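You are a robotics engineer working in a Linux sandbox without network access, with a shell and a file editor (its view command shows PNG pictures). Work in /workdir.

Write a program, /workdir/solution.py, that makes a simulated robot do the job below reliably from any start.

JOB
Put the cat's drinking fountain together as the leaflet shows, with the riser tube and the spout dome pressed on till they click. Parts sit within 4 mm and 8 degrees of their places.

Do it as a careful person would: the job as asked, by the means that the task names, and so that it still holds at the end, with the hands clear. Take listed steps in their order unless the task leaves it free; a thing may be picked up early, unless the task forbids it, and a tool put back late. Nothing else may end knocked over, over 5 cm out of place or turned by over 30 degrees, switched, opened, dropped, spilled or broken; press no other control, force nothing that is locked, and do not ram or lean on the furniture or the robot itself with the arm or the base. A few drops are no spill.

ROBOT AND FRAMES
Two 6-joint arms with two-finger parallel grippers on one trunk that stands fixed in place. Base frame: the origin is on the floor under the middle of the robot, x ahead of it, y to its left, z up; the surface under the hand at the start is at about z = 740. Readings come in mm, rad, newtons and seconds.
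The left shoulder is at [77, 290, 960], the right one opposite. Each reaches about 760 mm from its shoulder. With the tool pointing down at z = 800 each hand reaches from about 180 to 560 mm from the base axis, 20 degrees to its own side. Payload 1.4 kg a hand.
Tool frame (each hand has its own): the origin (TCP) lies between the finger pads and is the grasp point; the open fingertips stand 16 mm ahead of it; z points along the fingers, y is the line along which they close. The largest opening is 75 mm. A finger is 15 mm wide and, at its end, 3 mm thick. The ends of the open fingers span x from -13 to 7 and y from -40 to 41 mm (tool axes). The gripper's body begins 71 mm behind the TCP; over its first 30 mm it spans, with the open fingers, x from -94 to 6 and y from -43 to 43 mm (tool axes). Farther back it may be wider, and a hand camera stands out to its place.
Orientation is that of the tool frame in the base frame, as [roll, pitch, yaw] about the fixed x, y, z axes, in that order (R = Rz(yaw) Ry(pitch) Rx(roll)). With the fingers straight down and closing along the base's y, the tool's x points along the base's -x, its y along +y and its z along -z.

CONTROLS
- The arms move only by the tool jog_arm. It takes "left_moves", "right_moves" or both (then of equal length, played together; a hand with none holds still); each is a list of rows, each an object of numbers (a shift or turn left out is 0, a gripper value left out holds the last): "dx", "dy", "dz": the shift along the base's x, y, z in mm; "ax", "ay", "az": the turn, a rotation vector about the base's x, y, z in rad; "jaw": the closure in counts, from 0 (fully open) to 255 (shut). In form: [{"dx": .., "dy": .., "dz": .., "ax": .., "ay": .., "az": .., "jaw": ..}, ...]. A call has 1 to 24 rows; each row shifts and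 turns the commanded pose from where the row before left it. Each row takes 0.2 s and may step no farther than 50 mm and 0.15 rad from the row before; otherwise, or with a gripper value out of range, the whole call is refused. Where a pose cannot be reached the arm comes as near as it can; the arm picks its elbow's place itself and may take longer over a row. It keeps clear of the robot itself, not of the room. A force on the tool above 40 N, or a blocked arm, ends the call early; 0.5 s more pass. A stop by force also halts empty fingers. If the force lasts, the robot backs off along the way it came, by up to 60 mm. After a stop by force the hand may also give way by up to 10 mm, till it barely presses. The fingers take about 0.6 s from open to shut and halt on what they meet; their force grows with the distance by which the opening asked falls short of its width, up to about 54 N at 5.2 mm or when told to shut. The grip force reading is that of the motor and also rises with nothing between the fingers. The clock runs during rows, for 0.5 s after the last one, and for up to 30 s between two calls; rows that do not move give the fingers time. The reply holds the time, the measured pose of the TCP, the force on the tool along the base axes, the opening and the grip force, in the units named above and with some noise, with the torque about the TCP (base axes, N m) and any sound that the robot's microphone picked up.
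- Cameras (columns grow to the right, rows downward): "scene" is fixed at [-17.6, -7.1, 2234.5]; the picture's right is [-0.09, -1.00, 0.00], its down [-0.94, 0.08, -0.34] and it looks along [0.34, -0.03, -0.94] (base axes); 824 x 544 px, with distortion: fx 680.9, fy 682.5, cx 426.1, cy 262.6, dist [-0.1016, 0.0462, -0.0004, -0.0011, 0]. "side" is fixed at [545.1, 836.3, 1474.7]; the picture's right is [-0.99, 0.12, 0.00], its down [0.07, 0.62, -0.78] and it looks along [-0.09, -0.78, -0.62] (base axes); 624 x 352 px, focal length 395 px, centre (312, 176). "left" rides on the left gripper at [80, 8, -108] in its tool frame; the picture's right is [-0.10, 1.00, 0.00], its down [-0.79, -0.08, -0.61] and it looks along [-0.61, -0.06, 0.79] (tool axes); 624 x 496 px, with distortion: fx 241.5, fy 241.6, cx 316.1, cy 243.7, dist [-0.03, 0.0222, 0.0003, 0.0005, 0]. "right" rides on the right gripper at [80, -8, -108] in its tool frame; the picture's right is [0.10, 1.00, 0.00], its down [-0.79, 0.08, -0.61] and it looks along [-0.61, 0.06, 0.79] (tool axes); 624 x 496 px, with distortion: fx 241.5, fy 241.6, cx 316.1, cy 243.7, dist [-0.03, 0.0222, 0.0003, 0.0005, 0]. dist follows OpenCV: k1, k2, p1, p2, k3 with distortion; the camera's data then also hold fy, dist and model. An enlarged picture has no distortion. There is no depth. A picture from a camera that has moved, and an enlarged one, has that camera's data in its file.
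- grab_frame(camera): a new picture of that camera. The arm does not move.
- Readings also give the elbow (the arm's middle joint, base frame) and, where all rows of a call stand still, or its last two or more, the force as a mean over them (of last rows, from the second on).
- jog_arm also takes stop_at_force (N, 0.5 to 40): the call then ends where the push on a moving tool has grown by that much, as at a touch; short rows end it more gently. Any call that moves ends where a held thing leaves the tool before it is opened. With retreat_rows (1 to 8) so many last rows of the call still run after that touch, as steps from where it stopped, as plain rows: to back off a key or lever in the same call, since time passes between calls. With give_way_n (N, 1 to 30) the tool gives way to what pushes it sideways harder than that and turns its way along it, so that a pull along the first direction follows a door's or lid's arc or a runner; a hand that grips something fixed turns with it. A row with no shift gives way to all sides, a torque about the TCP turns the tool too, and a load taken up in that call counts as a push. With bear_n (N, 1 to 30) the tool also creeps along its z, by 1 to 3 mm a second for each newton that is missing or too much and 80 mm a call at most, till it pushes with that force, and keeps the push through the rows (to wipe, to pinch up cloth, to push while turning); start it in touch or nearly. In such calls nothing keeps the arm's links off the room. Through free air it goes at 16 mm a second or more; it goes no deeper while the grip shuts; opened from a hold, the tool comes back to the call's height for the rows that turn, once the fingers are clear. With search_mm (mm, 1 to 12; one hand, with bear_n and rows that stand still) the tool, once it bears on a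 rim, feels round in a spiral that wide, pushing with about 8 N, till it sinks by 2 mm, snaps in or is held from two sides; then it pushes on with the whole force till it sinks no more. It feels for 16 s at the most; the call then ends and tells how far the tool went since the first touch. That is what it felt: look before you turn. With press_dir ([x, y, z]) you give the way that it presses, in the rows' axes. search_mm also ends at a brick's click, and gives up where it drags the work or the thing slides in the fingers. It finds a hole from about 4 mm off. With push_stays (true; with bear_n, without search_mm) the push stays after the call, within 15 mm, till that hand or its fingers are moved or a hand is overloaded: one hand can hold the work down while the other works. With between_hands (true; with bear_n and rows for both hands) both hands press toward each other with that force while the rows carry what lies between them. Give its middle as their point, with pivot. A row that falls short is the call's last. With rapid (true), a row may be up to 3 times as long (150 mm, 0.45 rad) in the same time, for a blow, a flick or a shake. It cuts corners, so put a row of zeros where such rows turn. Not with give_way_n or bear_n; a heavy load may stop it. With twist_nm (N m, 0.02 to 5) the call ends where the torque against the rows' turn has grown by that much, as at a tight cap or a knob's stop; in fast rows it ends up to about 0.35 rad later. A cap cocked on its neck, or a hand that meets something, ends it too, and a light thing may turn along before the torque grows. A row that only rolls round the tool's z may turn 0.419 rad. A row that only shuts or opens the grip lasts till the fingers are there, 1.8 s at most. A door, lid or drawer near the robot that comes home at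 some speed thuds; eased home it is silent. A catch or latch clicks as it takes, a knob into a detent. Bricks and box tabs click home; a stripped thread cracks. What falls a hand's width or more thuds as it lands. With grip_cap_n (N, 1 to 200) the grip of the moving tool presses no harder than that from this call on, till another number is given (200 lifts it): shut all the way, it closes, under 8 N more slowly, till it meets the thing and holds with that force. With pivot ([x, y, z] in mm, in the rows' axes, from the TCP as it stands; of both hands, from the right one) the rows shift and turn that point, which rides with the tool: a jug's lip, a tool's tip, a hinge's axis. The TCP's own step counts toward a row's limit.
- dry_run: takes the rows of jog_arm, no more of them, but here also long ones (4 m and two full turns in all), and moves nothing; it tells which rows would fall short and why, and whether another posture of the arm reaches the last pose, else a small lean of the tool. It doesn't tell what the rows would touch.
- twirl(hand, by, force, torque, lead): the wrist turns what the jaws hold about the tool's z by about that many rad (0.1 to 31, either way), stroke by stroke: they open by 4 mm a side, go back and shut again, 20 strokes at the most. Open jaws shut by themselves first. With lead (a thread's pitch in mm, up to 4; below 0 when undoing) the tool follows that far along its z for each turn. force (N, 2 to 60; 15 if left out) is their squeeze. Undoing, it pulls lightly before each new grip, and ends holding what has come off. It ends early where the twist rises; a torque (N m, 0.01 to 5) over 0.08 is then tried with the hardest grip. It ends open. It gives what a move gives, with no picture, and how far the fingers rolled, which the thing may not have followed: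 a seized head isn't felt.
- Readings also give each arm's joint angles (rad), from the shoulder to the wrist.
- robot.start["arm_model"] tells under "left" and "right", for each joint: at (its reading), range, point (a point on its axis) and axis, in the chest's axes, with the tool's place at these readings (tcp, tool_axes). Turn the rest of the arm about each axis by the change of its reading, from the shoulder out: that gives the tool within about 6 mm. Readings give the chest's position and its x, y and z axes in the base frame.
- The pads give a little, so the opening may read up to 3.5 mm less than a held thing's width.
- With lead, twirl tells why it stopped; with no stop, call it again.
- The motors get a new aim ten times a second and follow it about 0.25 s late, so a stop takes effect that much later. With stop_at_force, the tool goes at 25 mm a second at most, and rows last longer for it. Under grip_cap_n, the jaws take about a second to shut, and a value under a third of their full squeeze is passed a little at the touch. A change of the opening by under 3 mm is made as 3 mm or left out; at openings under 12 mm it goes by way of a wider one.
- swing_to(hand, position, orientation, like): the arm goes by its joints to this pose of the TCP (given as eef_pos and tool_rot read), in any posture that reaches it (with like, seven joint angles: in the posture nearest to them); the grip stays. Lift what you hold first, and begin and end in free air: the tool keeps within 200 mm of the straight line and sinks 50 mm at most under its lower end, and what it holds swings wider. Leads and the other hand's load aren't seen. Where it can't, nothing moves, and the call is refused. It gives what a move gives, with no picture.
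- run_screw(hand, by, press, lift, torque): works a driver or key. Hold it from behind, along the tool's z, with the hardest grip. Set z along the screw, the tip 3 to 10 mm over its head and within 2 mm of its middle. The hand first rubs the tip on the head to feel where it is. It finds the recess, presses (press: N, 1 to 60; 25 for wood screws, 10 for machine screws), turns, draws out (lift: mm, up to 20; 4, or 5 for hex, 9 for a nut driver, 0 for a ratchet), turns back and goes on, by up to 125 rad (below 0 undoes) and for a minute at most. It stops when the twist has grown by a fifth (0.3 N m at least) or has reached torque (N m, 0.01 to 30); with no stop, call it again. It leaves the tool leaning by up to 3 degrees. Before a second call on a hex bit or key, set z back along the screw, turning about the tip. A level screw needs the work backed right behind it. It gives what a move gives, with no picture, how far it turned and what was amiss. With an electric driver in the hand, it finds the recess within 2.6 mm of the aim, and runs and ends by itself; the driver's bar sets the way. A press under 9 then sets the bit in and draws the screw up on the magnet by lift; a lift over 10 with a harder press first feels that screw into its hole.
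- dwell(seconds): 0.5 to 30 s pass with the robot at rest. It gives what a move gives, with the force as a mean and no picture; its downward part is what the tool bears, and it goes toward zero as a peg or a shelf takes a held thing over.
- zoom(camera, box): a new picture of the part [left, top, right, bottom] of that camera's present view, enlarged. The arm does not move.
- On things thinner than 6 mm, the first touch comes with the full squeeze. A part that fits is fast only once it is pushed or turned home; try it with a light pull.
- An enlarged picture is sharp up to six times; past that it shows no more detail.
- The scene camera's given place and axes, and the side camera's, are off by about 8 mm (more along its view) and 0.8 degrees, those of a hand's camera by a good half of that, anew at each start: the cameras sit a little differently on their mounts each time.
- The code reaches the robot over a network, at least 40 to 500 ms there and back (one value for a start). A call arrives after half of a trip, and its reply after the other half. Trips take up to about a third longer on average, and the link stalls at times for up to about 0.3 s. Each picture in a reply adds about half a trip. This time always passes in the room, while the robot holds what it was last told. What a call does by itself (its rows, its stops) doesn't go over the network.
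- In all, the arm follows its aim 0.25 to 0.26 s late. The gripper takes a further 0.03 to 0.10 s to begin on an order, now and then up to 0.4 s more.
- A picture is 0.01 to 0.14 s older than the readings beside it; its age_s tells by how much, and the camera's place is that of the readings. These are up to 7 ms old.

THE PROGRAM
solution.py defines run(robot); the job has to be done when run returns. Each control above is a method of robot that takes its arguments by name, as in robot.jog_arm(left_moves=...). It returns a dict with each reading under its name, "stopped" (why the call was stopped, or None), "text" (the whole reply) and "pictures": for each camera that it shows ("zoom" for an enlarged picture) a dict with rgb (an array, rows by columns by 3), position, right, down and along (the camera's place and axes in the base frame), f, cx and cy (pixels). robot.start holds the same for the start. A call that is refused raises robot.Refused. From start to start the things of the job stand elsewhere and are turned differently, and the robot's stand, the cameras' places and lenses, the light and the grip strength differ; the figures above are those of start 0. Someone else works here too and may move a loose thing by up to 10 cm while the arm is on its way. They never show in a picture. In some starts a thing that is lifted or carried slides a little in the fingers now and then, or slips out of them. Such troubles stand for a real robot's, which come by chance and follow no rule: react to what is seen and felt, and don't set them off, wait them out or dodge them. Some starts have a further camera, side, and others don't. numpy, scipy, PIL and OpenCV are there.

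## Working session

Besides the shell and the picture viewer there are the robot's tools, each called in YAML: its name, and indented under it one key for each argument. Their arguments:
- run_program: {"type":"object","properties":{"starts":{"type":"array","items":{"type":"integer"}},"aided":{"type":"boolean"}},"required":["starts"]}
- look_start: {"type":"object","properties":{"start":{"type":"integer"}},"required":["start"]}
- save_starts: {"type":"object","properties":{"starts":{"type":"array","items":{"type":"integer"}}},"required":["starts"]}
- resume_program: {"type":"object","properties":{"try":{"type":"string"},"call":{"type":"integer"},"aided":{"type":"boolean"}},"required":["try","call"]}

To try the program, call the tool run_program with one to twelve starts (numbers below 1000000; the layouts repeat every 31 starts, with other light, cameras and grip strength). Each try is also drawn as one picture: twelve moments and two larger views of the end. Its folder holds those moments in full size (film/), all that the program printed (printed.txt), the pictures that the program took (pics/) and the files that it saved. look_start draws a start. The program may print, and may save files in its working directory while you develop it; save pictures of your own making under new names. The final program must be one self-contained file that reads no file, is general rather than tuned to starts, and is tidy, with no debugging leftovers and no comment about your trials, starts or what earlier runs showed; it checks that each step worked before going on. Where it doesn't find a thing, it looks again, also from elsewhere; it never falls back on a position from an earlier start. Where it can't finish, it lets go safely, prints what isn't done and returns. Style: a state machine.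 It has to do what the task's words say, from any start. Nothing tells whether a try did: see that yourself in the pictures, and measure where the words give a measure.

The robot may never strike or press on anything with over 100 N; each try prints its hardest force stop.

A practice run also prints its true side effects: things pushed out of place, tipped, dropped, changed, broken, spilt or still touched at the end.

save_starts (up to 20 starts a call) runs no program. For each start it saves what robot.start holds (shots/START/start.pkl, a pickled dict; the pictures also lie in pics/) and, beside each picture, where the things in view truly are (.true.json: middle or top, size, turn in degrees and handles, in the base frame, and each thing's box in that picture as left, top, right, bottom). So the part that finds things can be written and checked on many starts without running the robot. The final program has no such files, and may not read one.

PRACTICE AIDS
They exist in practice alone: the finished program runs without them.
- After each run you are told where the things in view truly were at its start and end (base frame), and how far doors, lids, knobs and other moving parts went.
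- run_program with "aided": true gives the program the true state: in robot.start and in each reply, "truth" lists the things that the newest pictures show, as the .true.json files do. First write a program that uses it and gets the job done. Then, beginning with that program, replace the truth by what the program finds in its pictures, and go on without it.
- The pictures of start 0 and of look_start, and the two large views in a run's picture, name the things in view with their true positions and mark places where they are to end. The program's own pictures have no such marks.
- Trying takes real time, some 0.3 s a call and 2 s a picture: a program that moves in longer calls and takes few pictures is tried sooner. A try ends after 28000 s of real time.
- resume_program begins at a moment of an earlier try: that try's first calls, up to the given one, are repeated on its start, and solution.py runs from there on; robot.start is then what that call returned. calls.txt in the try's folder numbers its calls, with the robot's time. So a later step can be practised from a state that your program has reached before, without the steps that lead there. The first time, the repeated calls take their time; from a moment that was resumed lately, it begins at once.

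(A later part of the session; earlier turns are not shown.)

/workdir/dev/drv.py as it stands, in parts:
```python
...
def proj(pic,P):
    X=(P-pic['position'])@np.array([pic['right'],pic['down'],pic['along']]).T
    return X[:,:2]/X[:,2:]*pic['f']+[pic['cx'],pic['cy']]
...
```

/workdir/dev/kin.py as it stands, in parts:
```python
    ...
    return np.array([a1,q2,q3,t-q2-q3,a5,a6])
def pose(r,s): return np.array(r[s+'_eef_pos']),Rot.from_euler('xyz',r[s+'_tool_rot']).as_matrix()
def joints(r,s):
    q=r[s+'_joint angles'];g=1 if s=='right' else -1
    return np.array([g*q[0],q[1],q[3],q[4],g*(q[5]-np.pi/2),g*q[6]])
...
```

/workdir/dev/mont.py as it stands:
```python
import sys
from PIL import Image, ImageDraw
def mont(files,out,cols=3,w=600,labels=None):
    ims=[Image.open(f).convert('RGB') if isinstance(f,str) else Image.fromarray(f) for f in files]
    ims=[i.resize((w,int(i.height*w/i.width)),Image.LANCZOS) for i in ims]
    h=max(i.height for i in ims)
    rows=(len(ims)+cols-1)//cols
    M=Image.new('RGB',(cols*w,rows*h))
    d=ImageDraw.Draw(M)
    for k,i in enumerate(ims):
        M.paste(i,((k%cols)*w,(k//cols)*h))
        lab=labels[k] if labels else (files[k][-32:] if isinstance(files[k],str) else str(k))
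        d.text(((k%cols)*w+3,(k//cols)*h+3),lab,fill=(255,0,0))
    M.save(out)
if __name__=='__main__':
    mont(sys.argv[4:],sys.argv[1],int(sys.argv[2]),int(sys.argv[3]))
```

View /tmp/a.png

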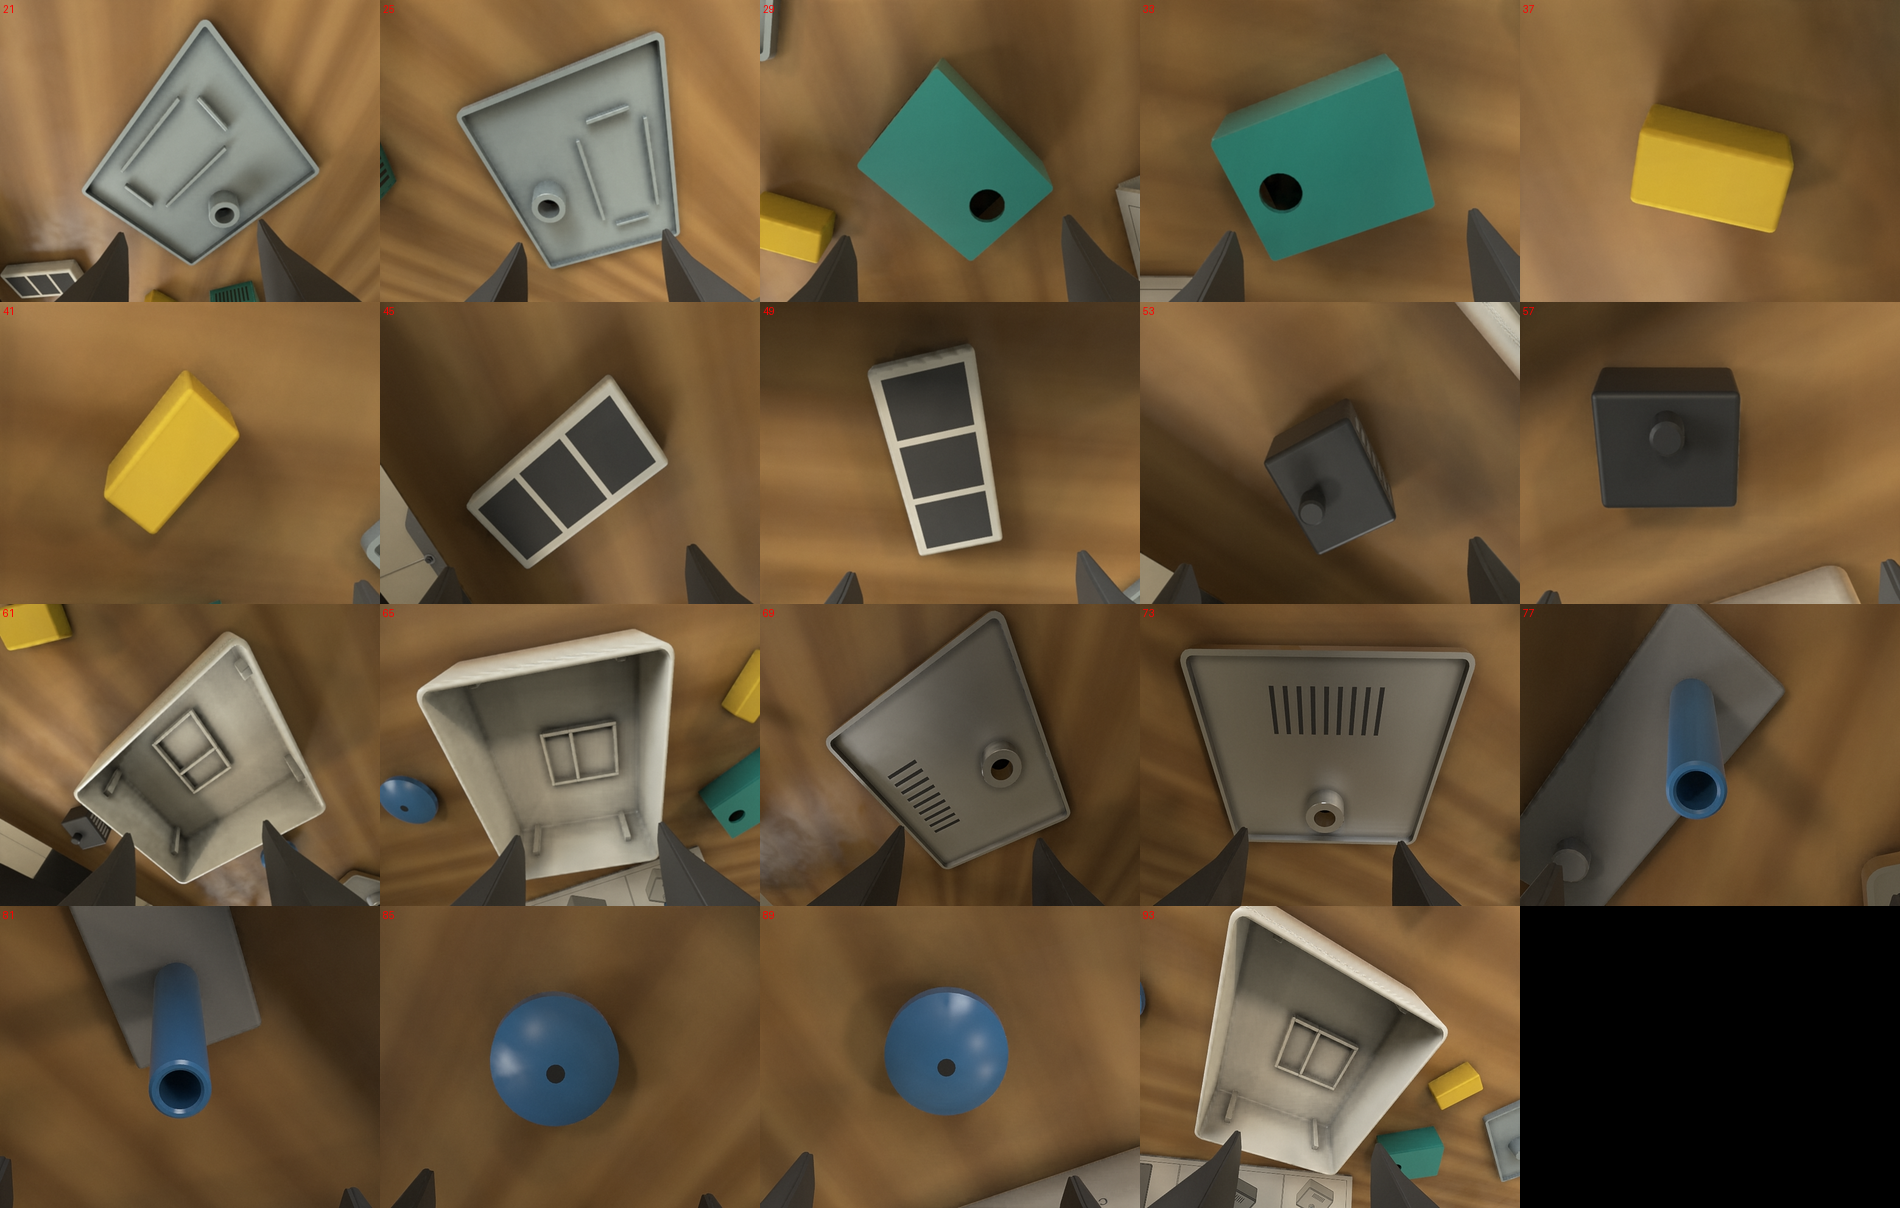

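```bash
cd /workdir; cat > dev/p1_geom.py <<'EOF'
import cv2
import numpy as np
from scipy.spatial.transform import Rotation

# ---------------------------------------------------------------- poses (4 x 4 matrices, mm)


def turn(axis, angle):
    """The pose that turns by angle (rad) about the axis 'x', 'y' or 'z'."""
    pose = np.eye(4)
    i, j = {'x': (1, 2), 'y': (2, 0), 'z': (0, 1)}[axis]
    pose[i, i] = pose[j, j] = np.cos(angle)
    pose[j, i] = np.sin(angle)
    pose[i, j] = -np.sin(angle)
    return pose


def shift(x=0.0, y=0.0, z=0.0):
    pose = np.eye(4)
    pose[:3, 3] = x, y, z
    return pose


def flat(x, y, z, yaw):
    return shift(x, y, z) @ turn('z', yaw)


def inv(pose):
    out = np.eye(4)
    out[:3, :3] = pose[:3, :3].T
    out[:3, 3] = -pose[:3, :3].T @ pose[:3, 3]
    return out


def apply(pose, points):
    return np.asarray(points, float) @ pose[:3, :3].T + pose[:3, 3]


def nudge(pose, step):
    """Shifts a pose by step[:3] and turns it about its own origin by step[3:], in outer axes."""
    out = pose.copy()
    out[:3, :3] = cv2.Rodrigues(np.asarray(step[3:], float))[0] @ pose[:3, :3]
    out[:3, 3] += step[:3]
    return out


def between(start, end):
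    """The step that nudges start to end."""
    spin = Rotation.from_matrix(end[:3, :3] @ start[:3, :3].T).as_rotvec()
    return np.r_[end[:3, 3] - start[:3, 3], spin]


def yaw_of(pose):
    return np.arctan2(pose[1, 0] - pose[0, 1], pose[0, 0] + pose[1, 1])


def lean_of(pose):
    return np.arccos(np.clip(pose[2, 2], -1, 1))


def wrap(angle, period=2 * np.pi):
    return (angle + period / 2) % period - period / 2


def norm(vectors):
    return np.linalg.norm(vectors, axis=-1)


rad = np.radians
deg = np.degrees

EOF
cat > dev/p2_shape.py <<'EOF'
# ---------------------------------------------------------------- shapes


def loft(rings, at=(0, 0), arc=3, hollow=False):
    """Triangles through rounded rectangles (half x, half y, corner radius, z), given from the
    bottom round the outside to the top. A hollow loft joins its last ring to its first."""
    loops = []
    for half_x, half_y, radius, z in rings:
        loop = []
        for k, (sx, sy) in enumerate(((1, 1), (-1, 1), (-1, -1), (1, -1))):
            for a in (k + np.linspace(0, 1, arc)) * np.pi / 2:
                loop.append((at[0] + sx * (half_x - radius) + radius * np.cos(a),
                             at[1] + sy * (half_y - radius) + radius * np.sin(a), z))
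        loops.append(np.array(loop))
    if hollow:
        loops.append(loops[0])
    else:
        loops = [np.tile([*at, rings[0][3]], (4 * arc, 1)), *loops,
                 np.tile([*at, rings[-1][3]], (4 * arc, 1))]
    faces = []
    for low, high in zip(loops, loops[1:]):
        low_next, high_next = np.roll(low, -1, 0), np.roll(high, -1, 0)
        faces += [np.stack([low, low_next, high_next], 1), np.stack([low, high_next, high], 1)]
    faces = np.concatenate(faces)
    return faces[norm(np.cross(faces[:, 1] - faces[:, 0], faces[:, 2] - faces[:, 0])) > 1e-6]


def block(half_x, half_y, low, high, at=(0, 0)):
    return loft([(half_x, half_y, 0, low), (half_x, half_y, 0, high)], at, 1)


def soft_block(half_x, half_y, high, radius):
    rings = []
    for a in rad([-90, -45, 0, 0.01, 45, 90]):
        inset = radius * (1 - np.cos(a))
        z = (high - radius if a > 0 else radius) + radius * np.sin(a)
        rings.append((half_x - inset, half_y - inset, radius - inset, z))
    return loft(rings)


def lathe(profile, at=(0, 0), hollow=False, arc=7):
    return loft([(r, r, r, z) for r, z in profile], at, arc, hollow)


def ring_mark(radius, z, at=(0, 0)):
    a = np.linspace(0, 2 * np.pi, 24, endpoint=False)
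    return np.c_[at[0] + radius * np.cos(a), at[1] + radius * np.sin(a), np.full(24, z)]


def box_mark(half_x, half_y, z, at=(0, 0)):
    return np.array([(at[0] + sx * half_x, at[1] + sy * half_y, z)
                     for sx, sy in ((1, 1), (-1, 1), (-1, -1), (1, -1))], float)


class Shape:
    """A rigid body: its triangles, and points along every line that may show as an edge."""

    def __init__(self, solids, marks=(), step=3.0):
        self.faces = np.concatenate(solids)
        self.corners = np.unique(self.faces.reshape(-1, 3).round(2), axis=0)
        lines = []
        for solid in solids:
            normals = np.cross(solid[:, 1] - solid[:, 0], solid[:, 2] - solid[:, 0])
            normals /= norm(normals)[:, None]
            waiting = {}
            for face, normal in zip(solid.round(4) + 0.0, normals):
                for k in range(3):
                    a, b = tuple(face[k]), tuple(face[k - 2])
                    other = waiting.pop((b, a), None)
                    if other is None:
                        waiting[a, b] = normal
                    elif other @ normal < 0.9995:
                        lines.append((a, b, normal, other, other @ normal < 0.77))
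        for mark in marks:
            normal = np.cross(mark[1] - mark[0], mark[2] - mark[1])
            normal /= norm(normal)
            lines += [(a, b, normal, normal, True) for a, b in zip(mark, np.roll(mark, -1, 0))]
        rows = []
        for a, b, first, second, sharp in lines:
            a, b = np.array(a), np.array(b)
            length = norm(b - a)
            count = max(1, int(round(length / step)))
            for k in range(count):
                rows.append(np.r_[a + (b - a) * (k + 0.5) / count, (b - a) / length, first, second,
                                  sharp, length / count])
        rows = np.array(rows)
        self.points, self.along, self.first, self.second = np.split(rows[:, :12], 4, 1)
        self.sharp, self.length = rows[:, 12] > 0, rows[:, 13]

    def hides(self, eye, points, slack=0.25):
        """Which of the points lie behind this body as seen from eye (all in the body's frame)."""
        faces = self.faces - eye
        normals = np.cross(faces[:, 1] - faces[:, 0], faces[:, 2] - faces[:, 0])
        offsets = np.einsum('ij,ij->i', normals, faces[:, 0])
        front = offsets < 0
        faces, planes = faces[front], normals[front] / offsets[front, None]
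        rays = points - eye
        rays = (rays * (1 - slack / norm(rays))[:, None]).astype(np.float32)
        hit = rays @ planes.T.astype(np.float32) > 1
        for k in range(3):
            hit &= rays @ np.cross(faces[:, k], faces[:, k - 2]).T.astype(np.float32) <= 0
        return hit.any(1)

    def edges_seen(self, eye):
        """Indices of the edge points that show from eye, and which of them are outline."""
        first = np.einsum('ij,ij->i', self.first, eye - self.points) > 0
        second = np.einsum('ij,ij->i', self.second, eye - self.points) > 0
        index = np.flatnonzero((first != second) | (self.sharp & first))
        index = index[~self.hides(eye, self.points[index])]
        return index, first[index] != second[index]


EOF
cat > dev/p4_fit.py <<'EOF'
# ---------------------------------------------------------------- fitting shapes to pictures


class View:
    """A picture without distortion, and the pose of its camera."""

    def __init__(self, picture, pose=None):
        self.rgb = np.ascontiguousarray(picture['rgb'])
        self.focal = float(picture['f'])
        self.centre = np.array([picture['cx'], picture['cy']], float) - 0.5
        self.size = np.array(self.rgb.shape[1::-1])
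        if picture.get('dist') is not None:
            lens = np.array([[self.focal, 0, self.centre[0]],
                             [0, picture.get('fy', self.focal), self.centre[1]], [0, 0, 1]])
            ideal = lens.copy()
            ideal[1, 1] = self.focal
            self.rgb = cv2.undistort(self.rgb, lens, np.array(picture['dist'], float), None, ideal)
        self.pose = camera_pose(picture) if pose is None else pose
        self.levels = [cv2.GaussianBlur(np.log(self.rgb.astype(np.float32) + 25), (0, 0), 0.7)]

    @property
    def eye(self):
        return self.pose[:3, 3]

    def level(self, k):
        while len(self.levels) <= k:
            self.levels.append(cv2.pyrDown(self.levels[-1]))
        return self.levels[k]

    def project(self, points):
        seen = apply(inv(self.pose), points)
        return seen[..., :2] / np.maximum(seen[..., 2:], 1.0) * self.focal + self.centre

    def on_level(self, pixels, z):
        """Where the rays through these pixels meet the level plane at height z."""
        pixels = np.asarray(pixels, float)
        rays = np.concatenate([(pixels - self.centre) / self.focal, np.ones_like(pixels[..., :1])], -1)
        rays = rays @ self.pose[:3, :3].T
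        return self.eye + rays * (z - self.eye[2]) / np.minimum(rays[..., 2:], -1e-3)

    def contains(self, pixels, margin=3):
        return ((pixels > margin) & (pixels < self.size - 1 - margin)).all(-1)

    def sample(self, pixels, level=0):
        pixels = (pixels / 2 ** level).astype(np.float32)
        return cv2.remap(self.level(level), pixels[..., 0], pixels[..., 1], cv2.INTER_LINEAR,
                         borderMode=cv2.BORDER_REPLICATE)


def camera_pose(picture):
    pose = shift(*picture['position'])
    axes = np.array([picture['right'], picture['down'], picture['along']], float).T
    pose[:3, :3] = Rotation.from_matrix(axes).as_matrix()
    return pose


class Edges:
    """The edge points of a shape that show in a view, with others standing in the way."""

    def __init__(self, view, shape, pose, others=(), most=700):
        index, outline = shape.edges_seen(apply(inv(pose), view.eye))
        world = apply(pose, shape.points[index])
        keep = view.contains(view.project(world))
        for other, where in others:
            back = inv(where)
            keep[keep] = ~other.hides(apply(back, view.eye), apply(back, world[keep]), 0.6)
        self.share = shape.length[index[keep]].sum() / max(shape.length[index].sum(), 1e-6)
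        thin = int(np.ceil(max(keep.sum(), 1) / most))
        self.view, self.index, self.outline = view, index[keep][::thin], outline[keep][::thin]
        self.points, self.along = shape.points[self.index], shape.along[self.index]
        self.weight = shape.length[self.index] / shape.length.max()

    def place(self, pose):
        """Pixels of the points, and the unit normals of their edges in the picture."""
        pixels = self.view.project(apply(pose, self.points))
        ahead = self.view.project(apply(pose, self.points + 0.1 * self.along)) - pixels
        ahead /= np.maximum(norm(ahead), 1e-9)[:, None]
        return pixels, np.c_[-ahead[:, 1], ahead[:, 0]]

    def contrast(self, pixels, normals, level, reach):
        """The colour step across each edge, at offsets of -reach to reach pixels of that level."""
        across = np.arange(-reach - 1, reach + 2)[None, :, None] * normals[:, None] * 2 ** level
        along = np.c_[normals[:, 1], -normals[:, 0]][:, None] * 1.5 * 2 ** level
        line = sum(self.view.sample(pixels[:, None] + across + k * along, level) for k in (-1, 0, 1))
        return norm(line[:, 2:] - line[:, :-2]) / 3

    def slopes(self, pose, normals):
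        """How far each edge moves along its normal (pixels) with a nudge of the pose."""
        world = apply(pose, self.points)
        seen = apply(inv(self.view.pose), world)
        grad = np.c_[normals, -np.einsum('ij,ij->i', normals, seen[:, :2]) / seen[:, 2]]
        grad = (grad * (self.view.focal / seen[:, 2:])) @ self.view.pose[:3, :3].T
        return np.c_[grad, np.cross(world - pose[:3, 3], grad)]

    def nearest(self, pose, level, width):
        """For each point: its edge's normal, the offset (pixels) to the picture's edges nearby,
        and how much that offset can be trusted."""
        pixels, normals = self.place(pose)
        reach = int(np.ceil(2.5 * width)) + 1
        step = self.contrast(pixels, normals, level, reach)
        before, here, after = step[:, :-2], step[:, 1:-1], step[:, 2:]
        peak = (here >= before) & (here > after)
        offset = np.arange(1 - reach, reach) + 0.5 * (before - after) / np.minimum(before + after - 2 * here, -1e-6)
        pull = peak * salience(here) * np.exp(-0.5 * (np.clip(offset, -99, 99) / width) ** 2)
        total = pull.sum(1)
        mean = (pull * offset * peak).sum(1) / np.maximum(total, 1e-9)
        return normals, mean * 2 ** level, total / (total + 0.25) * self.weight

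    def match(self, pose, level=0):
        """The share of the edges that the picture shows right where they should be."""
        if len(self.index) < 8:
            return 0.0
        step = self.contrast(*self.place(pose), level, 4)
        near = step[:, 3:6].max(1)
        crest = near >= np.maximum(step[:, 2], step[:, 6])
        return float(np.average(salience(near) * crest, weights=self.weight))


def salience(step):
    return step ** 2 / (step ** 2 + 0.07 ** 2)


class Fit:
    """A fitted pose, how well it matches, how much of the shape showed, and its information matrix."""

    def __init__(self, pose, match=0.0, share=0.0, info=None):
        self.pose, self.match, self.share, self.info = pose, match, share, info


def refine(view, shape, pose, spread, others=(), prior=None, coarse=2):
    """Moves pose until the shape's edges lie on the picture's; spread says how far (mm and rad,
    six values) it may be expected to lie from the prior."""
    prior = pose if prior is None else prior
    stiff = np.diag(1 / np.asarray(spread, float) ** 2)
    info = np.zeros((6, 6))
    for level, width in [(k, 1.6) for k in range(coarse, -1, -1)] + [(0, 0.9)]:
        edges = Edges(view, shape, pose, others, 700 if level == 0 else 350)
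        if len(edges.index) < 8:
            return Fit(pose, 0.0, 0.0, info)
        for _ in range(6):
            normals, offset, trust = edges.nearest(pose, level, width)
            slopes = edges.slopes(pose, normals)
            trust = trust / (2.0 * width * 2 ** level) ** 2
            info = slopes.T @ (slopes * trust[:, None])
            step = np.linalg.solve(info + stiff, slopes.T @ (trust * offset) - stiff @ between(prior, pose))
            pose = nudge(pose, 1.3 * step)
            if np.abs(slopes @ step).max() < 0.1 * 2 ** level:
                break
    return Fit(pose, edges.match(pose), edges.share, info)


def slide(view, shape, pose, reach, others=(), count=1):
    """The best poses (score, pose) found by sliding the shape across the picture by up to reach mm."""
    edges = Edges(view, shape, pose, others, 300)
    if len(edges.index) < 8:
        return [(0.0, pose)]
    middle = apply(pose, edges.points.mean(0))
    depth = apply(inv(view.pose), middle)[2]
    pixels, normals = edges.place(pose)
    level = int(np.clip(np.ceil(np.log2(max(reach * view.focal / depth / 22, np.ptp(pixels, axis=0).max() / 130))), 0, 4))
    span = max(2, min(int(reach * view.focal / depth / 2 ** level), 60))
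    maps = edge_maps(view, level)
    height, width = maps.shape[1:]
    bins = np.round(np.arctan2(normals[:, 1], normals[:, 0]) / np.pi * 8).astype(int) % 8
    score = np.zeros((2 * span + 1, 2 * span + 1), np.float32)
    for (u, v), k, weight in zip(np.round(pixels / 2 ** level).astype(int) + 62, bins, edges.weight):
        score += weight * maps[k, v - span:v + span + 1, u - span:u + span + 1]
    score /= edges.weight.sum()
    crests = np.argwhere(score >= cv2.dilate(score, np.ones((5, 5))))
    crests = crests[np.argsort(-score[tuple(crests.T)])[:count]]
    moves = (crests[:, ::-1] - span) * 2 ** level * depth / view.focal @ view.pose[:3, :2].T
    return [(float(score[v, u]), shift(*move) @ pose) for (v, u), move in zip(crests, moves)]


def edge_maps(view, level):
    """For eight directions, how clearly the picture shows such an edge at or beside each pixel."""
    cache = view.__dict__.setdefault('maps', {})
    if level not in cache:
        image = view.level(level)
        gx, gy = cv2.Sobel(image, -1, 1, 0, scale=0.25), cv2.Sobel(image, -1, 0, 1, scale=0.25)
        xx, xy, yy = (gx * gx).sum(2), (gx * gy).sum(2), (gy * gy).sum(2)
        total = xx + yy + 1e-9
        clear = salience(0.6 * np.sqrt(total))
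        maps = []
        for a in np.arange(8) * np.pi / 8:
            c, s = np.float32(np.cos(a)), np.float32(np.sin(a))
            lined = ((c * c * xx + 2 * c * s * xy + s * s * yy) / total) ** 4
            maps.append(np.pad(cv2.GaussianBlur(clear * lined, (0, 0), 0.7), 62))
        cache[level] = np.array(maps)
    return cache[level]


EOF
cat > dev/dbg.py <<'EOF'
import os,pickle,glob,json
from PIL import Image
D=os.path.dirname(os.path.abspath(__file__))
for _f in sorted(glob.glob(D+'/p[0-9]*.py')): exec(compile(open(_f).read(),_f,'exec'))
import sys; sys.path.insert(0,D)
from mont import mont
np.set_printoptions(precision=2,suppress=True,linewidth=170)
SHORT={'fountain tank':'tank','fountain pump':'pump','foam block':'foam','pump cover':'cover','filter deck':'deck','carbon filter':'filter','drinking plate':'plate','riser tube':'riser','spout dome':'dome','drying stand':'stand','leaflet':'leaflet'}
def tpose(t): return flat(t['centre'][0],t['centre'][1],t['foot_top_z'][0],rad(t['yaw']))
def overlay(view,items,others=(),img=None,k=1):
    im=view.rgb.copy() if img is None else img
    if k!=1: im=cv2.resize(im,None,fx=k,fy=k,interpolation=cv2.INTER_CUBIC)
    for n,(sh,T) in enumerate(items):
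        e=Edges(view,sh,T,[o for o in list(items)+list(others) if o[0] is not sh or o[1] is not T],5000)
        for u in (e.place(T)[0]+0.5)*k-0.5: cv2.circle(im,tuple(np.round(u*16).astype(int)),14,[(255,0,255),(255,0,0),(0,255,0),(0,255,255)][n%4],-1,cv2.LINE_AA,4)
    return im
def rectify(view,T,z,hx,hy,k=5,at=(0,0),grid=10):
    X,Y=np.meshgrid(np.arange(-hx,hx,1/k)+at[0],-np.arange(-hy,hy,1/k)+at[1])
    u=view.project(apply(T,np.dstack([X,Y,np.full(X.shape,z)]))).astype(np.float32)
    im=cv2.remap(view.rgb,u[...,0],u[...,1],cv2.INTER_CUBIC)
    for gx in range(-200,201,grid):
        for gy in range(-200,201,grid):
            c=(int((gx-at[0]+hx)*k),int((hy-gy+at[1])*k));cv2.circle(im,c,2 if gx==0 or gy==0 else 1,(255,0,0),-1)
    return im
EOF
cat > /tmp/p.py <<'EOF'
exec(open('/workdir/dev/dbg.py').read().replace('__file__',"'/workdir/dev/dbg.py'"))
L=pickle.load(open('runs/005_start18/log.pkl','rb'))
S={'tank':Shape([loft([(85,75,8,0),(85,75,8,85),(82.5,72.5,5.5,85),(82.5,72.5,5.5,3)],arc=5)]),
'deck':Shape([loft([(80.5,70.5,5,0),(80.5,70.5,5,8),(78,68,3,8),(78,68,3,3)],arc=5)]),
'plate':Shape([loft([(85,75,8,4),(85,75,8,13),(82.5,72.5,5.5,13),(82.5,72.5,5.5,7)],arc=5)]),
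'cover':Shape([block(29,38,0,40)]),'pump':Shape([soft_block(22,18,36,2)]),'filter':Shape([soft_block(45,23,18,2)])}
ims=[]
for i,z in((1,3),(5,3),(7,7),(4,40),(2,36),(6,18)):
    l=L[i];n=SHORT[l['tag']];v=View(l['pic']);T=tpose(l['truth'][l['tag']])
    sc,T1=slide(v,S[n],T,30)[0];f=refine(v,S[n],T1,[20,20,20,.01,.01,.1]);print(n,sc,f.match,between(T,f.pose))
    big=n in('tank','deck','plate')
    ims.append(rectify(v,f.pose,z,*((90,80,3.4) if big else (45,40,6.8))))
mont(ims,'/tmp/a.png',3,612)
EOF
python /tmp/p.py
```

```text
tank 0.7605041265487671 0.8317910201753422 [  2.11 -14.61  -4.47  -0.    -0.     0.  ]
deck 0.8161096572875977 0.7745273413130619 [  5.91 -17.81   0.21  -0.01   0.03   0.01]
plate 0.6762036085128784 0.6968289877419336 [  7.67 -14.    28.72  -0.01  -0.    -0.  ]
cover 0.7199887633323669 0.8919434490865409 [  3.59 -15.49  -4.08   0.    -0.01  -0.01]
pump 0.6658185124397278 0.7043475555364616 [  0.9  -13.    -7.97   0.     0.01  -0.  ]
filter 0.7773182988166809 0.9588637058484348 [  4.99 -16.12   1.52   0.02  -0.01  -0.01]
```

View /tmp/a.png

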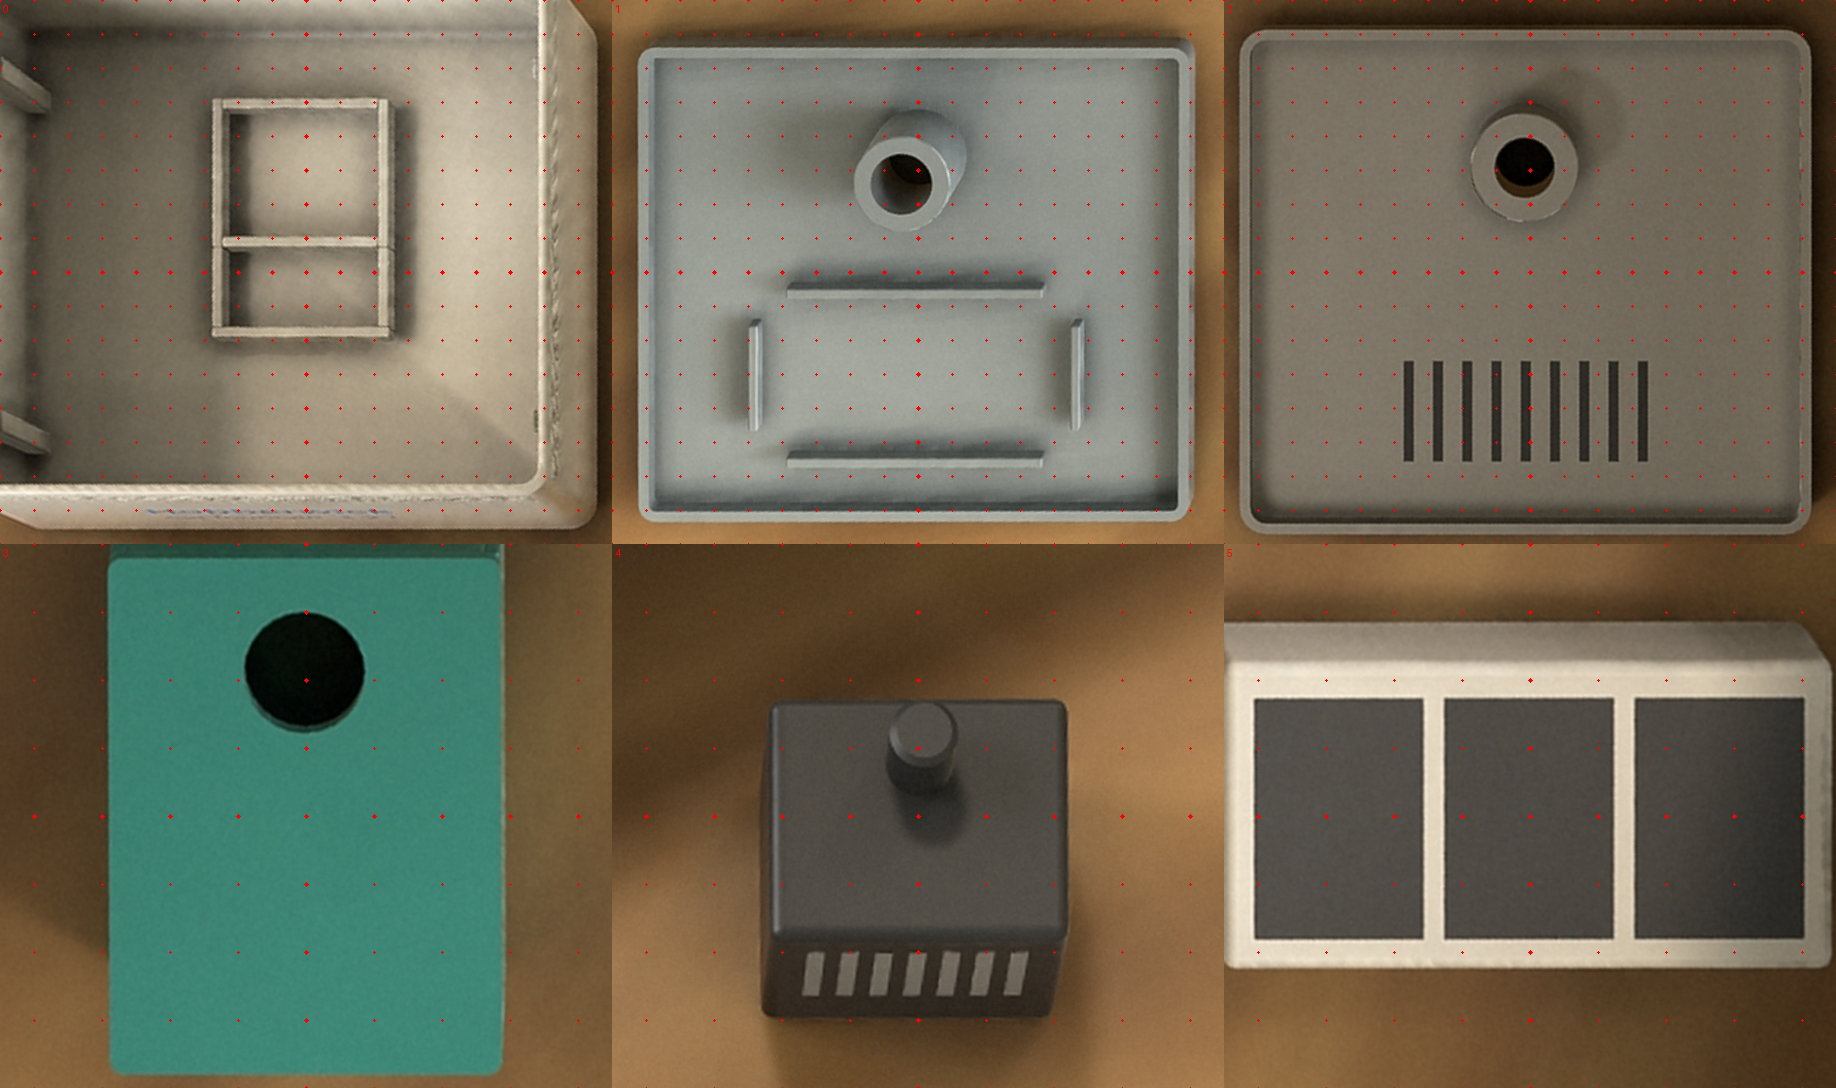

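```bash
cd /workdir; cat > dev/bundle.py <<'EOF'
exec(open('/workdir/dev/dbg.py').read().replace('__file__',"'/workdir/dev/dbg.py'"))
def wallmark(x0,x1,y,z0,z1): return np.array([(x0,y,z0),(x1,y,z0),(x1,y,z1),(x0,y,z1)],float)
def tank(r=8.,w=2.5,fl=3.,sx=25.5,si=23.,y0=-18.5,y1=-16.,y2=7.,y3=9.5,y4=47.,y5=49.5,sh=9.,rx=76.5,ry=50.,rw=3.,rh=52.,hb=0.01):
    S=[loft([(85-hb,75-hb,r,0),(85,75,r,85),(85-w,75-w,r-w,85),(85-w-hb,75-w-hb,r-w,fl)],arc=5)]
    for s in(-1,1):
        S.append(block((sx-si)/2,(y5-y0)/2,fl,sh,(s*(sx+si)/2,(y5+y0)/2)))
        for t in(-1,1): S.append(block((83-rx)/2,rw,fl,rh,(s*(83+rx)/2,t*ry)))
    for a,b in((y0,y1),(y2,y3),(y4,y5)): S.append(block(si+1,(b-a)/2,fl,sh,(0,(a+b)/2)))
    return Shape(S)
def deck(r=5.,w=2.5,fl=3.,h=8.,cy=33.,ro=14.,ri=9.,fy=-30.,gy=24.7,gx=47.,lx=37.,ly=16.,gw=1.25,gh=8.):
    S=[loft([(80.5,70.5,r,0),(80.5,70.5,r,h),(80.5-w,70.5-w,r-w,h),(80.5-w,70.5-w,r-w,fl)],arc=4),lathe([(ro,fl),(ro,24),(ri,24),(ri,fl)],(0,cy),True)]
    for s in(-1,1): S+=[block(lx,gw,fl,gh,(0,fy+s*gy)),block(gw,ly,fl,gh,(s*gx,fy))]
    return Shape(S)
def plate(r=8.,w=2.5,fl=9.,h=15.,lo=6.,cy=33.,ro=15.,ri=9.,p=8.5,sw=1.5,sy=-40.5,sl=14.5):
    S=[loft([(85,75,r,lo),(85,75,r,h),(85-w,75-w,r-w,h),(85-w,75-w,r-w,fl)],arc=5),lathe([(ro,fl),(ro,27),(ri,27),(ri,fl)],(0,cy),True)]
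    return Shape(S,[box_mark(sw,sl,fl,(k*p,sy)) for k in range(-4,5)])
def cover(r=1.5,cy=21.5,ri=8.75,hx=29.):
    return Shape([loft([(hx,38,r,0),(hx,38,r,40)],arc=3)],[ring_mark(ri,40,(0,cy))],2.)
def pump(r=2.,h=34.,cy=6.,ro=5.2,rt=4.,ch=44.,p=5.2,sw=1.3,z0=8.,z1=26.):
    return Shape([soft_block(22,18,h,r),lathe([(ro,h),(ro,ch),(rt,46)],(0,cy))],[wallmark(k*p-sw,k*p+sw,-18,z0,z1) for k in range(-3,4)],2.)
def foam(r=2.,hy=11.): return Shape([soft_block(22,hy,30,r)],(),2.)
def filt(r=2.,p=28.,hx=12.5,hy=18.,z=18.): return Shape([soft_block(45,23,18,r)],[box_mark(hx,hy,z,(k*p,0)) for k in(-1,0,1)],2.)
M=dict(tank=tank,deck=deck,plate=plate,cover=cover,pump=pump,foam=foam,filter=filt)
import inspect
def bundle(fn,views,poses,spreads,iters=6):
    par={k:p.default for k,p in inspect.signature(fn).parameters.items()};p0=dict(par);keys=list(par)
    for it in range(iters):
        sh=fn(**par);dS=[]
        for k in keys:
            for e in(0.01,-0.01):
                s2=fn(**{**par,k:par[k]+e})
                if s2.points.shape==sh.points.shape and np.abs(s2.points-sh.points).max()<0.2: dS.append((s2.points-sh.points)/e);break
            else: dS.append(sh.points*0)
        H=np.eye(len(keys))/5**2;g=np.array([p0[k]-par[k] for k in keys])/25;ms=[]
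        for i,v in enumerate(views):
            f=refine(v,sh,poses[i],spreads[i],coarse=2 if it==0 else 0);poses[i]=f.pose;ms.append(f.match)
            e=Edges(v,sh,f.pose,most=3000);w=[5,3.5,2.5,1.6,1.2,1,1,1][it]
            nr,off,tr=e.nearest(f.pose,0,w);J=e.slopes(f.pose,nr);tr=tr/w**2
            Jp=np.stack([np.einsum('ij,ij->i',d[e.index]@f.pose[:3,:3].T,J[:,:3]) for d in dS],1)
            A=J.T@(J*tr[:,None])+np.diag(1/np.array(spreads[i])**2);B=J.T@(Jp*tr[:,None]);C=Jp.T@(Jp*tr[:,None])
            H+=C-B.T@np.linalg.solve(A,B);g+=Jp.T@(tr*off)-B.T@np.linalg.solve(A,J.T@(tr*off))
        d=np.linalg.solve(H,g)
        for k,x in zip(keys,d): par[k]+=x*1.2
    print(fn.__name__,{k:round(float(x),2) for k,x in par.items()},np.array(ms))
    return fn(**par),poses
if __name__=='__main__':
  L=pickle.load(open('runs/005_start18/log.pkl','rb'));ims=[]
  for n in sys.argv[1:]:
    ls=[l for l in L if l['box'] is not None and SHORT[l['tag']]==n];sh=M[n]()
    views=[View(l['pic']) for l in ls];poses=[];sp=[]
    for l,v in zip(ls,views):
        T=tpose(l['truth'][l['tag']]);hand=l['cam'] in('left','right');s=[20,20,20,.07,.07,.07] if hand else [10,10,10,.01,.01,.03]
        c=[refine(v,sh,t,s,prior=T,coarse=3) for _,t in slide(v,sh,T,35,count=3)];f=max(c,key=lambda f:f.match);poses.append(f.pose);sp.append(s)
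    sh,poses=bundle(M[n],views,poses,sp,7)
    for l,v,T in zip(ls,views,poses):
        T0=tpose(l['truth'][l['tag']]);E=T0@inv(T)
        if l['cam'] in('left','right'):
            tcp=np.array(l['read'][l['cam']+'_eef_pos']);print('  ',l['cam'],'tcp err',apply(E,tcp)-tcp,'rot',deg(between(np.eye(4),E)[3:]),l['read'][l['cam']+'_joint angles'])
    ims+=[overlay(views[i],[(sh,poses[i])]) for i in(2,4)]
  mont(ims,'/tmp/a.png',3,624)
EOF
time python dev/bundle.py tank deck plate cover pump foam filter
```

```text
tank {'r': 4.63, 'w': 0.15, 'fl': 0.66, 'sx': 26.21, 'si': 23.52, 'y0': -18.64, 'y1': -18.72, 'y2': 8.03, 'y3': 8.31, 'y4': 49.38, 'y5': 49.36, 'sh': 8.69, 'rx': 76.42, 'ry': 50.62, 'rw': 2.88, 'rh': 52.47, 'hb': -0.58} [0.8  0.71 0.7  0.75 0.69 0.68 0.72 0.71]
   left tcp err [-0.1   1.78  5.46] rot [ 3.33 -1.78 -2.94] [0.599, 0.665, 0.0, 1.157, 1.312, 1.407, -1.587]
   left tcp err [7.44 2.76 4.19] rot [ 3.79  1.42 -2.78] [0.604, 0.621, 0.0, 1.265, 1.131, 1.473, -0.539]
   left tcp err [0.95 5.81 1.42] rot [ 3.58 -1.11 -2.26] [0.613, 0.62, 0.0, 1.265, 1.124, 1.646, 0.508]
   left tcp err [1.26 1.15 2.59] rot [ 5.41 -0.58 -2.78] [0.614, 0.658, 0.0, 1.168, 1.302, 1.735, 1.569]
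   right tcp err [-5.45  8.29  3.25] rot [-0.36 -1.32 -1.22] [0.763, 0.927, 0.0, 0.696, 1.354, 1.646, 0.511]
   right tcp err [-5.13  3.16  2.29] rot [ 1.35 -0.63 -1.32] [0.757, 0.955, 0.0, 0.696, 1.36, 1.491, -0.522]
deck {'r': 4.41, 'w': 3.19, 'fl': 6.72, 'h': 6.99, 'cy': 33.55, 'ro': 13.9, 'ri': 8.69, 'fy': -29.47, 'gy': 24.28, 'gx': 46.7, 'lx': 37.04, 'ly': 16.01, 'gw': 0.87, 'gh': 7.43} [0.71 0.71 0.65 0.77 0.67 0.78]
   left tcp err [-11.01 -13.53   6.25] rot [ 4.95 -0.08 -2.16] [-0.295, 0.463, 0.0, 1.71, 0.965, 1.408, -1.583]
   left tcp err [ 1.46 -6.31 -0.31] rot [ 1.84  2.73 -2.34] [-0.281, 0.407, 0.0, 1.794, 0.778, 1.473, -0.531]
   left tcp err [-3.12  1.78  1.97] rot [ 0.24  2.83 -2.57] [-0.274, 0.408, 0.0, 1.792, 0.778, 1.646, 0.515]
   left tcp err [-3.94  0.01 -0.52] rot [ 1.48  3.7  -2.44] [-0.267, 0.463, 0.0, 1.714, 0.958, 1.735, 1.573]
plate {'r': 8.41, 'w': 3.11, 'fl': 9.43, 'h': 13.95, 'lo': 5.5, 'cy': 33.37, 'ro': 16.02, 'ri': 8.62, 'p': 8.52, 'sw': 0.0, 'sy': -40.69, 'sl': 14.5} [0.68 0.8  0.72 0.76 0.7  0.7 ]
   right tcp err [-2.62 -4.65  3.47] rot [ 1.54 -2.45 -1.33] [-0.096, 0.518, 0.0, 1.614, 0.998, 1.731, 1.576]
   right tcp err [-0.21 -1.76  1.84] rot [ 1.33 -2.52 -1.02] [-0.099, 0.471, 0.0, 1.689, 0.82, 1.672, 0.531]
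   right tcp err [-1.9   1.74 -1.14] rot [ 1.56 -2.72 -0.85] [-0.11, 0.471, 0.0, 1.695, 0.815, 1.492, -0.517]
   right tcp err [-6.44 -1.18 -2.47] rot [ 2.51 -3.84 -0.93] [-0.117, 0.524, 0.0, 1.606, 1.004, 1.405, -1.58]
cover {'r': 0.87, 'cy': 21.22, 'ri': 8.72, 'hx': 28.85} [0.81 0.76 0.89 0.91 0.93 0.89]
   left tcp err [ 1.32 -2.59  3.78] rot [ 3.94  1.73 -2.14] [0.271, 0.799, 0.0, 1.213, 1.129, 1.58, -1.449]
   left tcp err [ 1.03 -3.11  2.78] rot [ 3.28  1.12 -2.37] [0.215, 1.058, 0.0, 0.77, 1.335, 1.574, -0.48]
   left tcp err [ 0.18 -0.4   0.4 ] rot [ 2.93  1.73 -2.46] [0.105, 1.077, 0.0, 0.75, 1.349, 1.574, 0.459]
   left tcp err [-2.5  -0.15 -0.43] rot [ 3.01  1.94 -2.41] [0.038, 0.803, 0.0, 1.21, 1.131, 1.573, 1.44]
pump {'r': 1.36, 'h': 33.43, 'cy': 7.53, 'ro': 5.0, 'rt': 4.44, 'ch': 44.35, 'p': 5.12, 'sw': 1.31, 'z0': 9.53, 'z1': 27.01} [0.74 0.73 0.6  0.73 0.77 0.77]
   left tcp err [13.33  3.62  8.19] rot [ 2.92  0.81 -2.66] [0.979, 0.209, 0.0, 2.114, 0.813, 1.564, -1.382]
   left tcp err [ 9.58 -0.29  7.95] rot [ 4.26 -0.8  -3.37] [0.883, 0.353, 0.0, 1.92, 0.862, 1.567, -0.454]
   left tcp err [6.45 3.99 4.21] rot [ 3.42 -1.51 -3.01] [0.719, 0.353, 0.0, 1.916, 0.862, 1.567, 0.433]
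   left tcp err [ 6.69  5.28 -0.1 ] rot [ 4.01  0.22 -2.76] [0.614, 0.206, 0.0, 2.115, 0.808, 1.567, 1.374]
foam {'r': 0.33, 'hy': 10.29} [0.72 0.9  0.85 0.76 0.77 0.81]
   left tcp err [5.57 2.34 6.42] rot [ 2.05  2.3  -2.89] [0.386, 0.414, 0.0, 1.826, 0.894, 1.571, -1.414]
   left tcp err [7.72 2.21 6.01] rot [ 1.34  3.24 -3.32] [0.307, 0.565, 0.0, 1.59, 0.977, 1.571, -0.463]
   left tcp err [-0.24 -4.21  5.29] rot [ 5.72  0.32 -2.72] [0.171, 0.56, 0.0, 1.597, 0.97, 1.573, 0.45]
   left tcp err [-3.94 -2.76  2.34] rot [ 5.18  0.1  -3.25] [0.086, 0.414, 0.0, 1.824, 0.894, 1.571, 1.41]
filt {'r': 0.84, 'p': 28.01, 'hx': 12.42, 'hy': 17.84, 'z': 18.85} [0.96 0.87 0.92 0.94 0.96 0.97]
   left tcp err [5.66 0.18 5.17] rot [ 3.92  0.52 -2.35] [0.527, -0.106, 0.0, 2.45, 0.794, 1.569, -1.316]
   left tcp err [ 5.61 -1.32  5.04] rot [ 4.48  0.64 -2.46] [0.379, 0.052, 0.0, 2.295, 0.787, 1.569, -0.429]
   left tcp err [3.59 1.44 3.12] rot [ 3.43  1.32 -2.58] [0.166, 0.056, 0.0, 2.292, 0.787, 1.571, 0.401]
   left tcp err [-0.05  3.25  1.01] rot [ 2.13  1.43 -2.63] [0.009, -0.098, 0.0, 2.445, 0.792, 1.571, 1.292]
real	1m17.815s
user	1m33.534s
sys	0m0.896s
```

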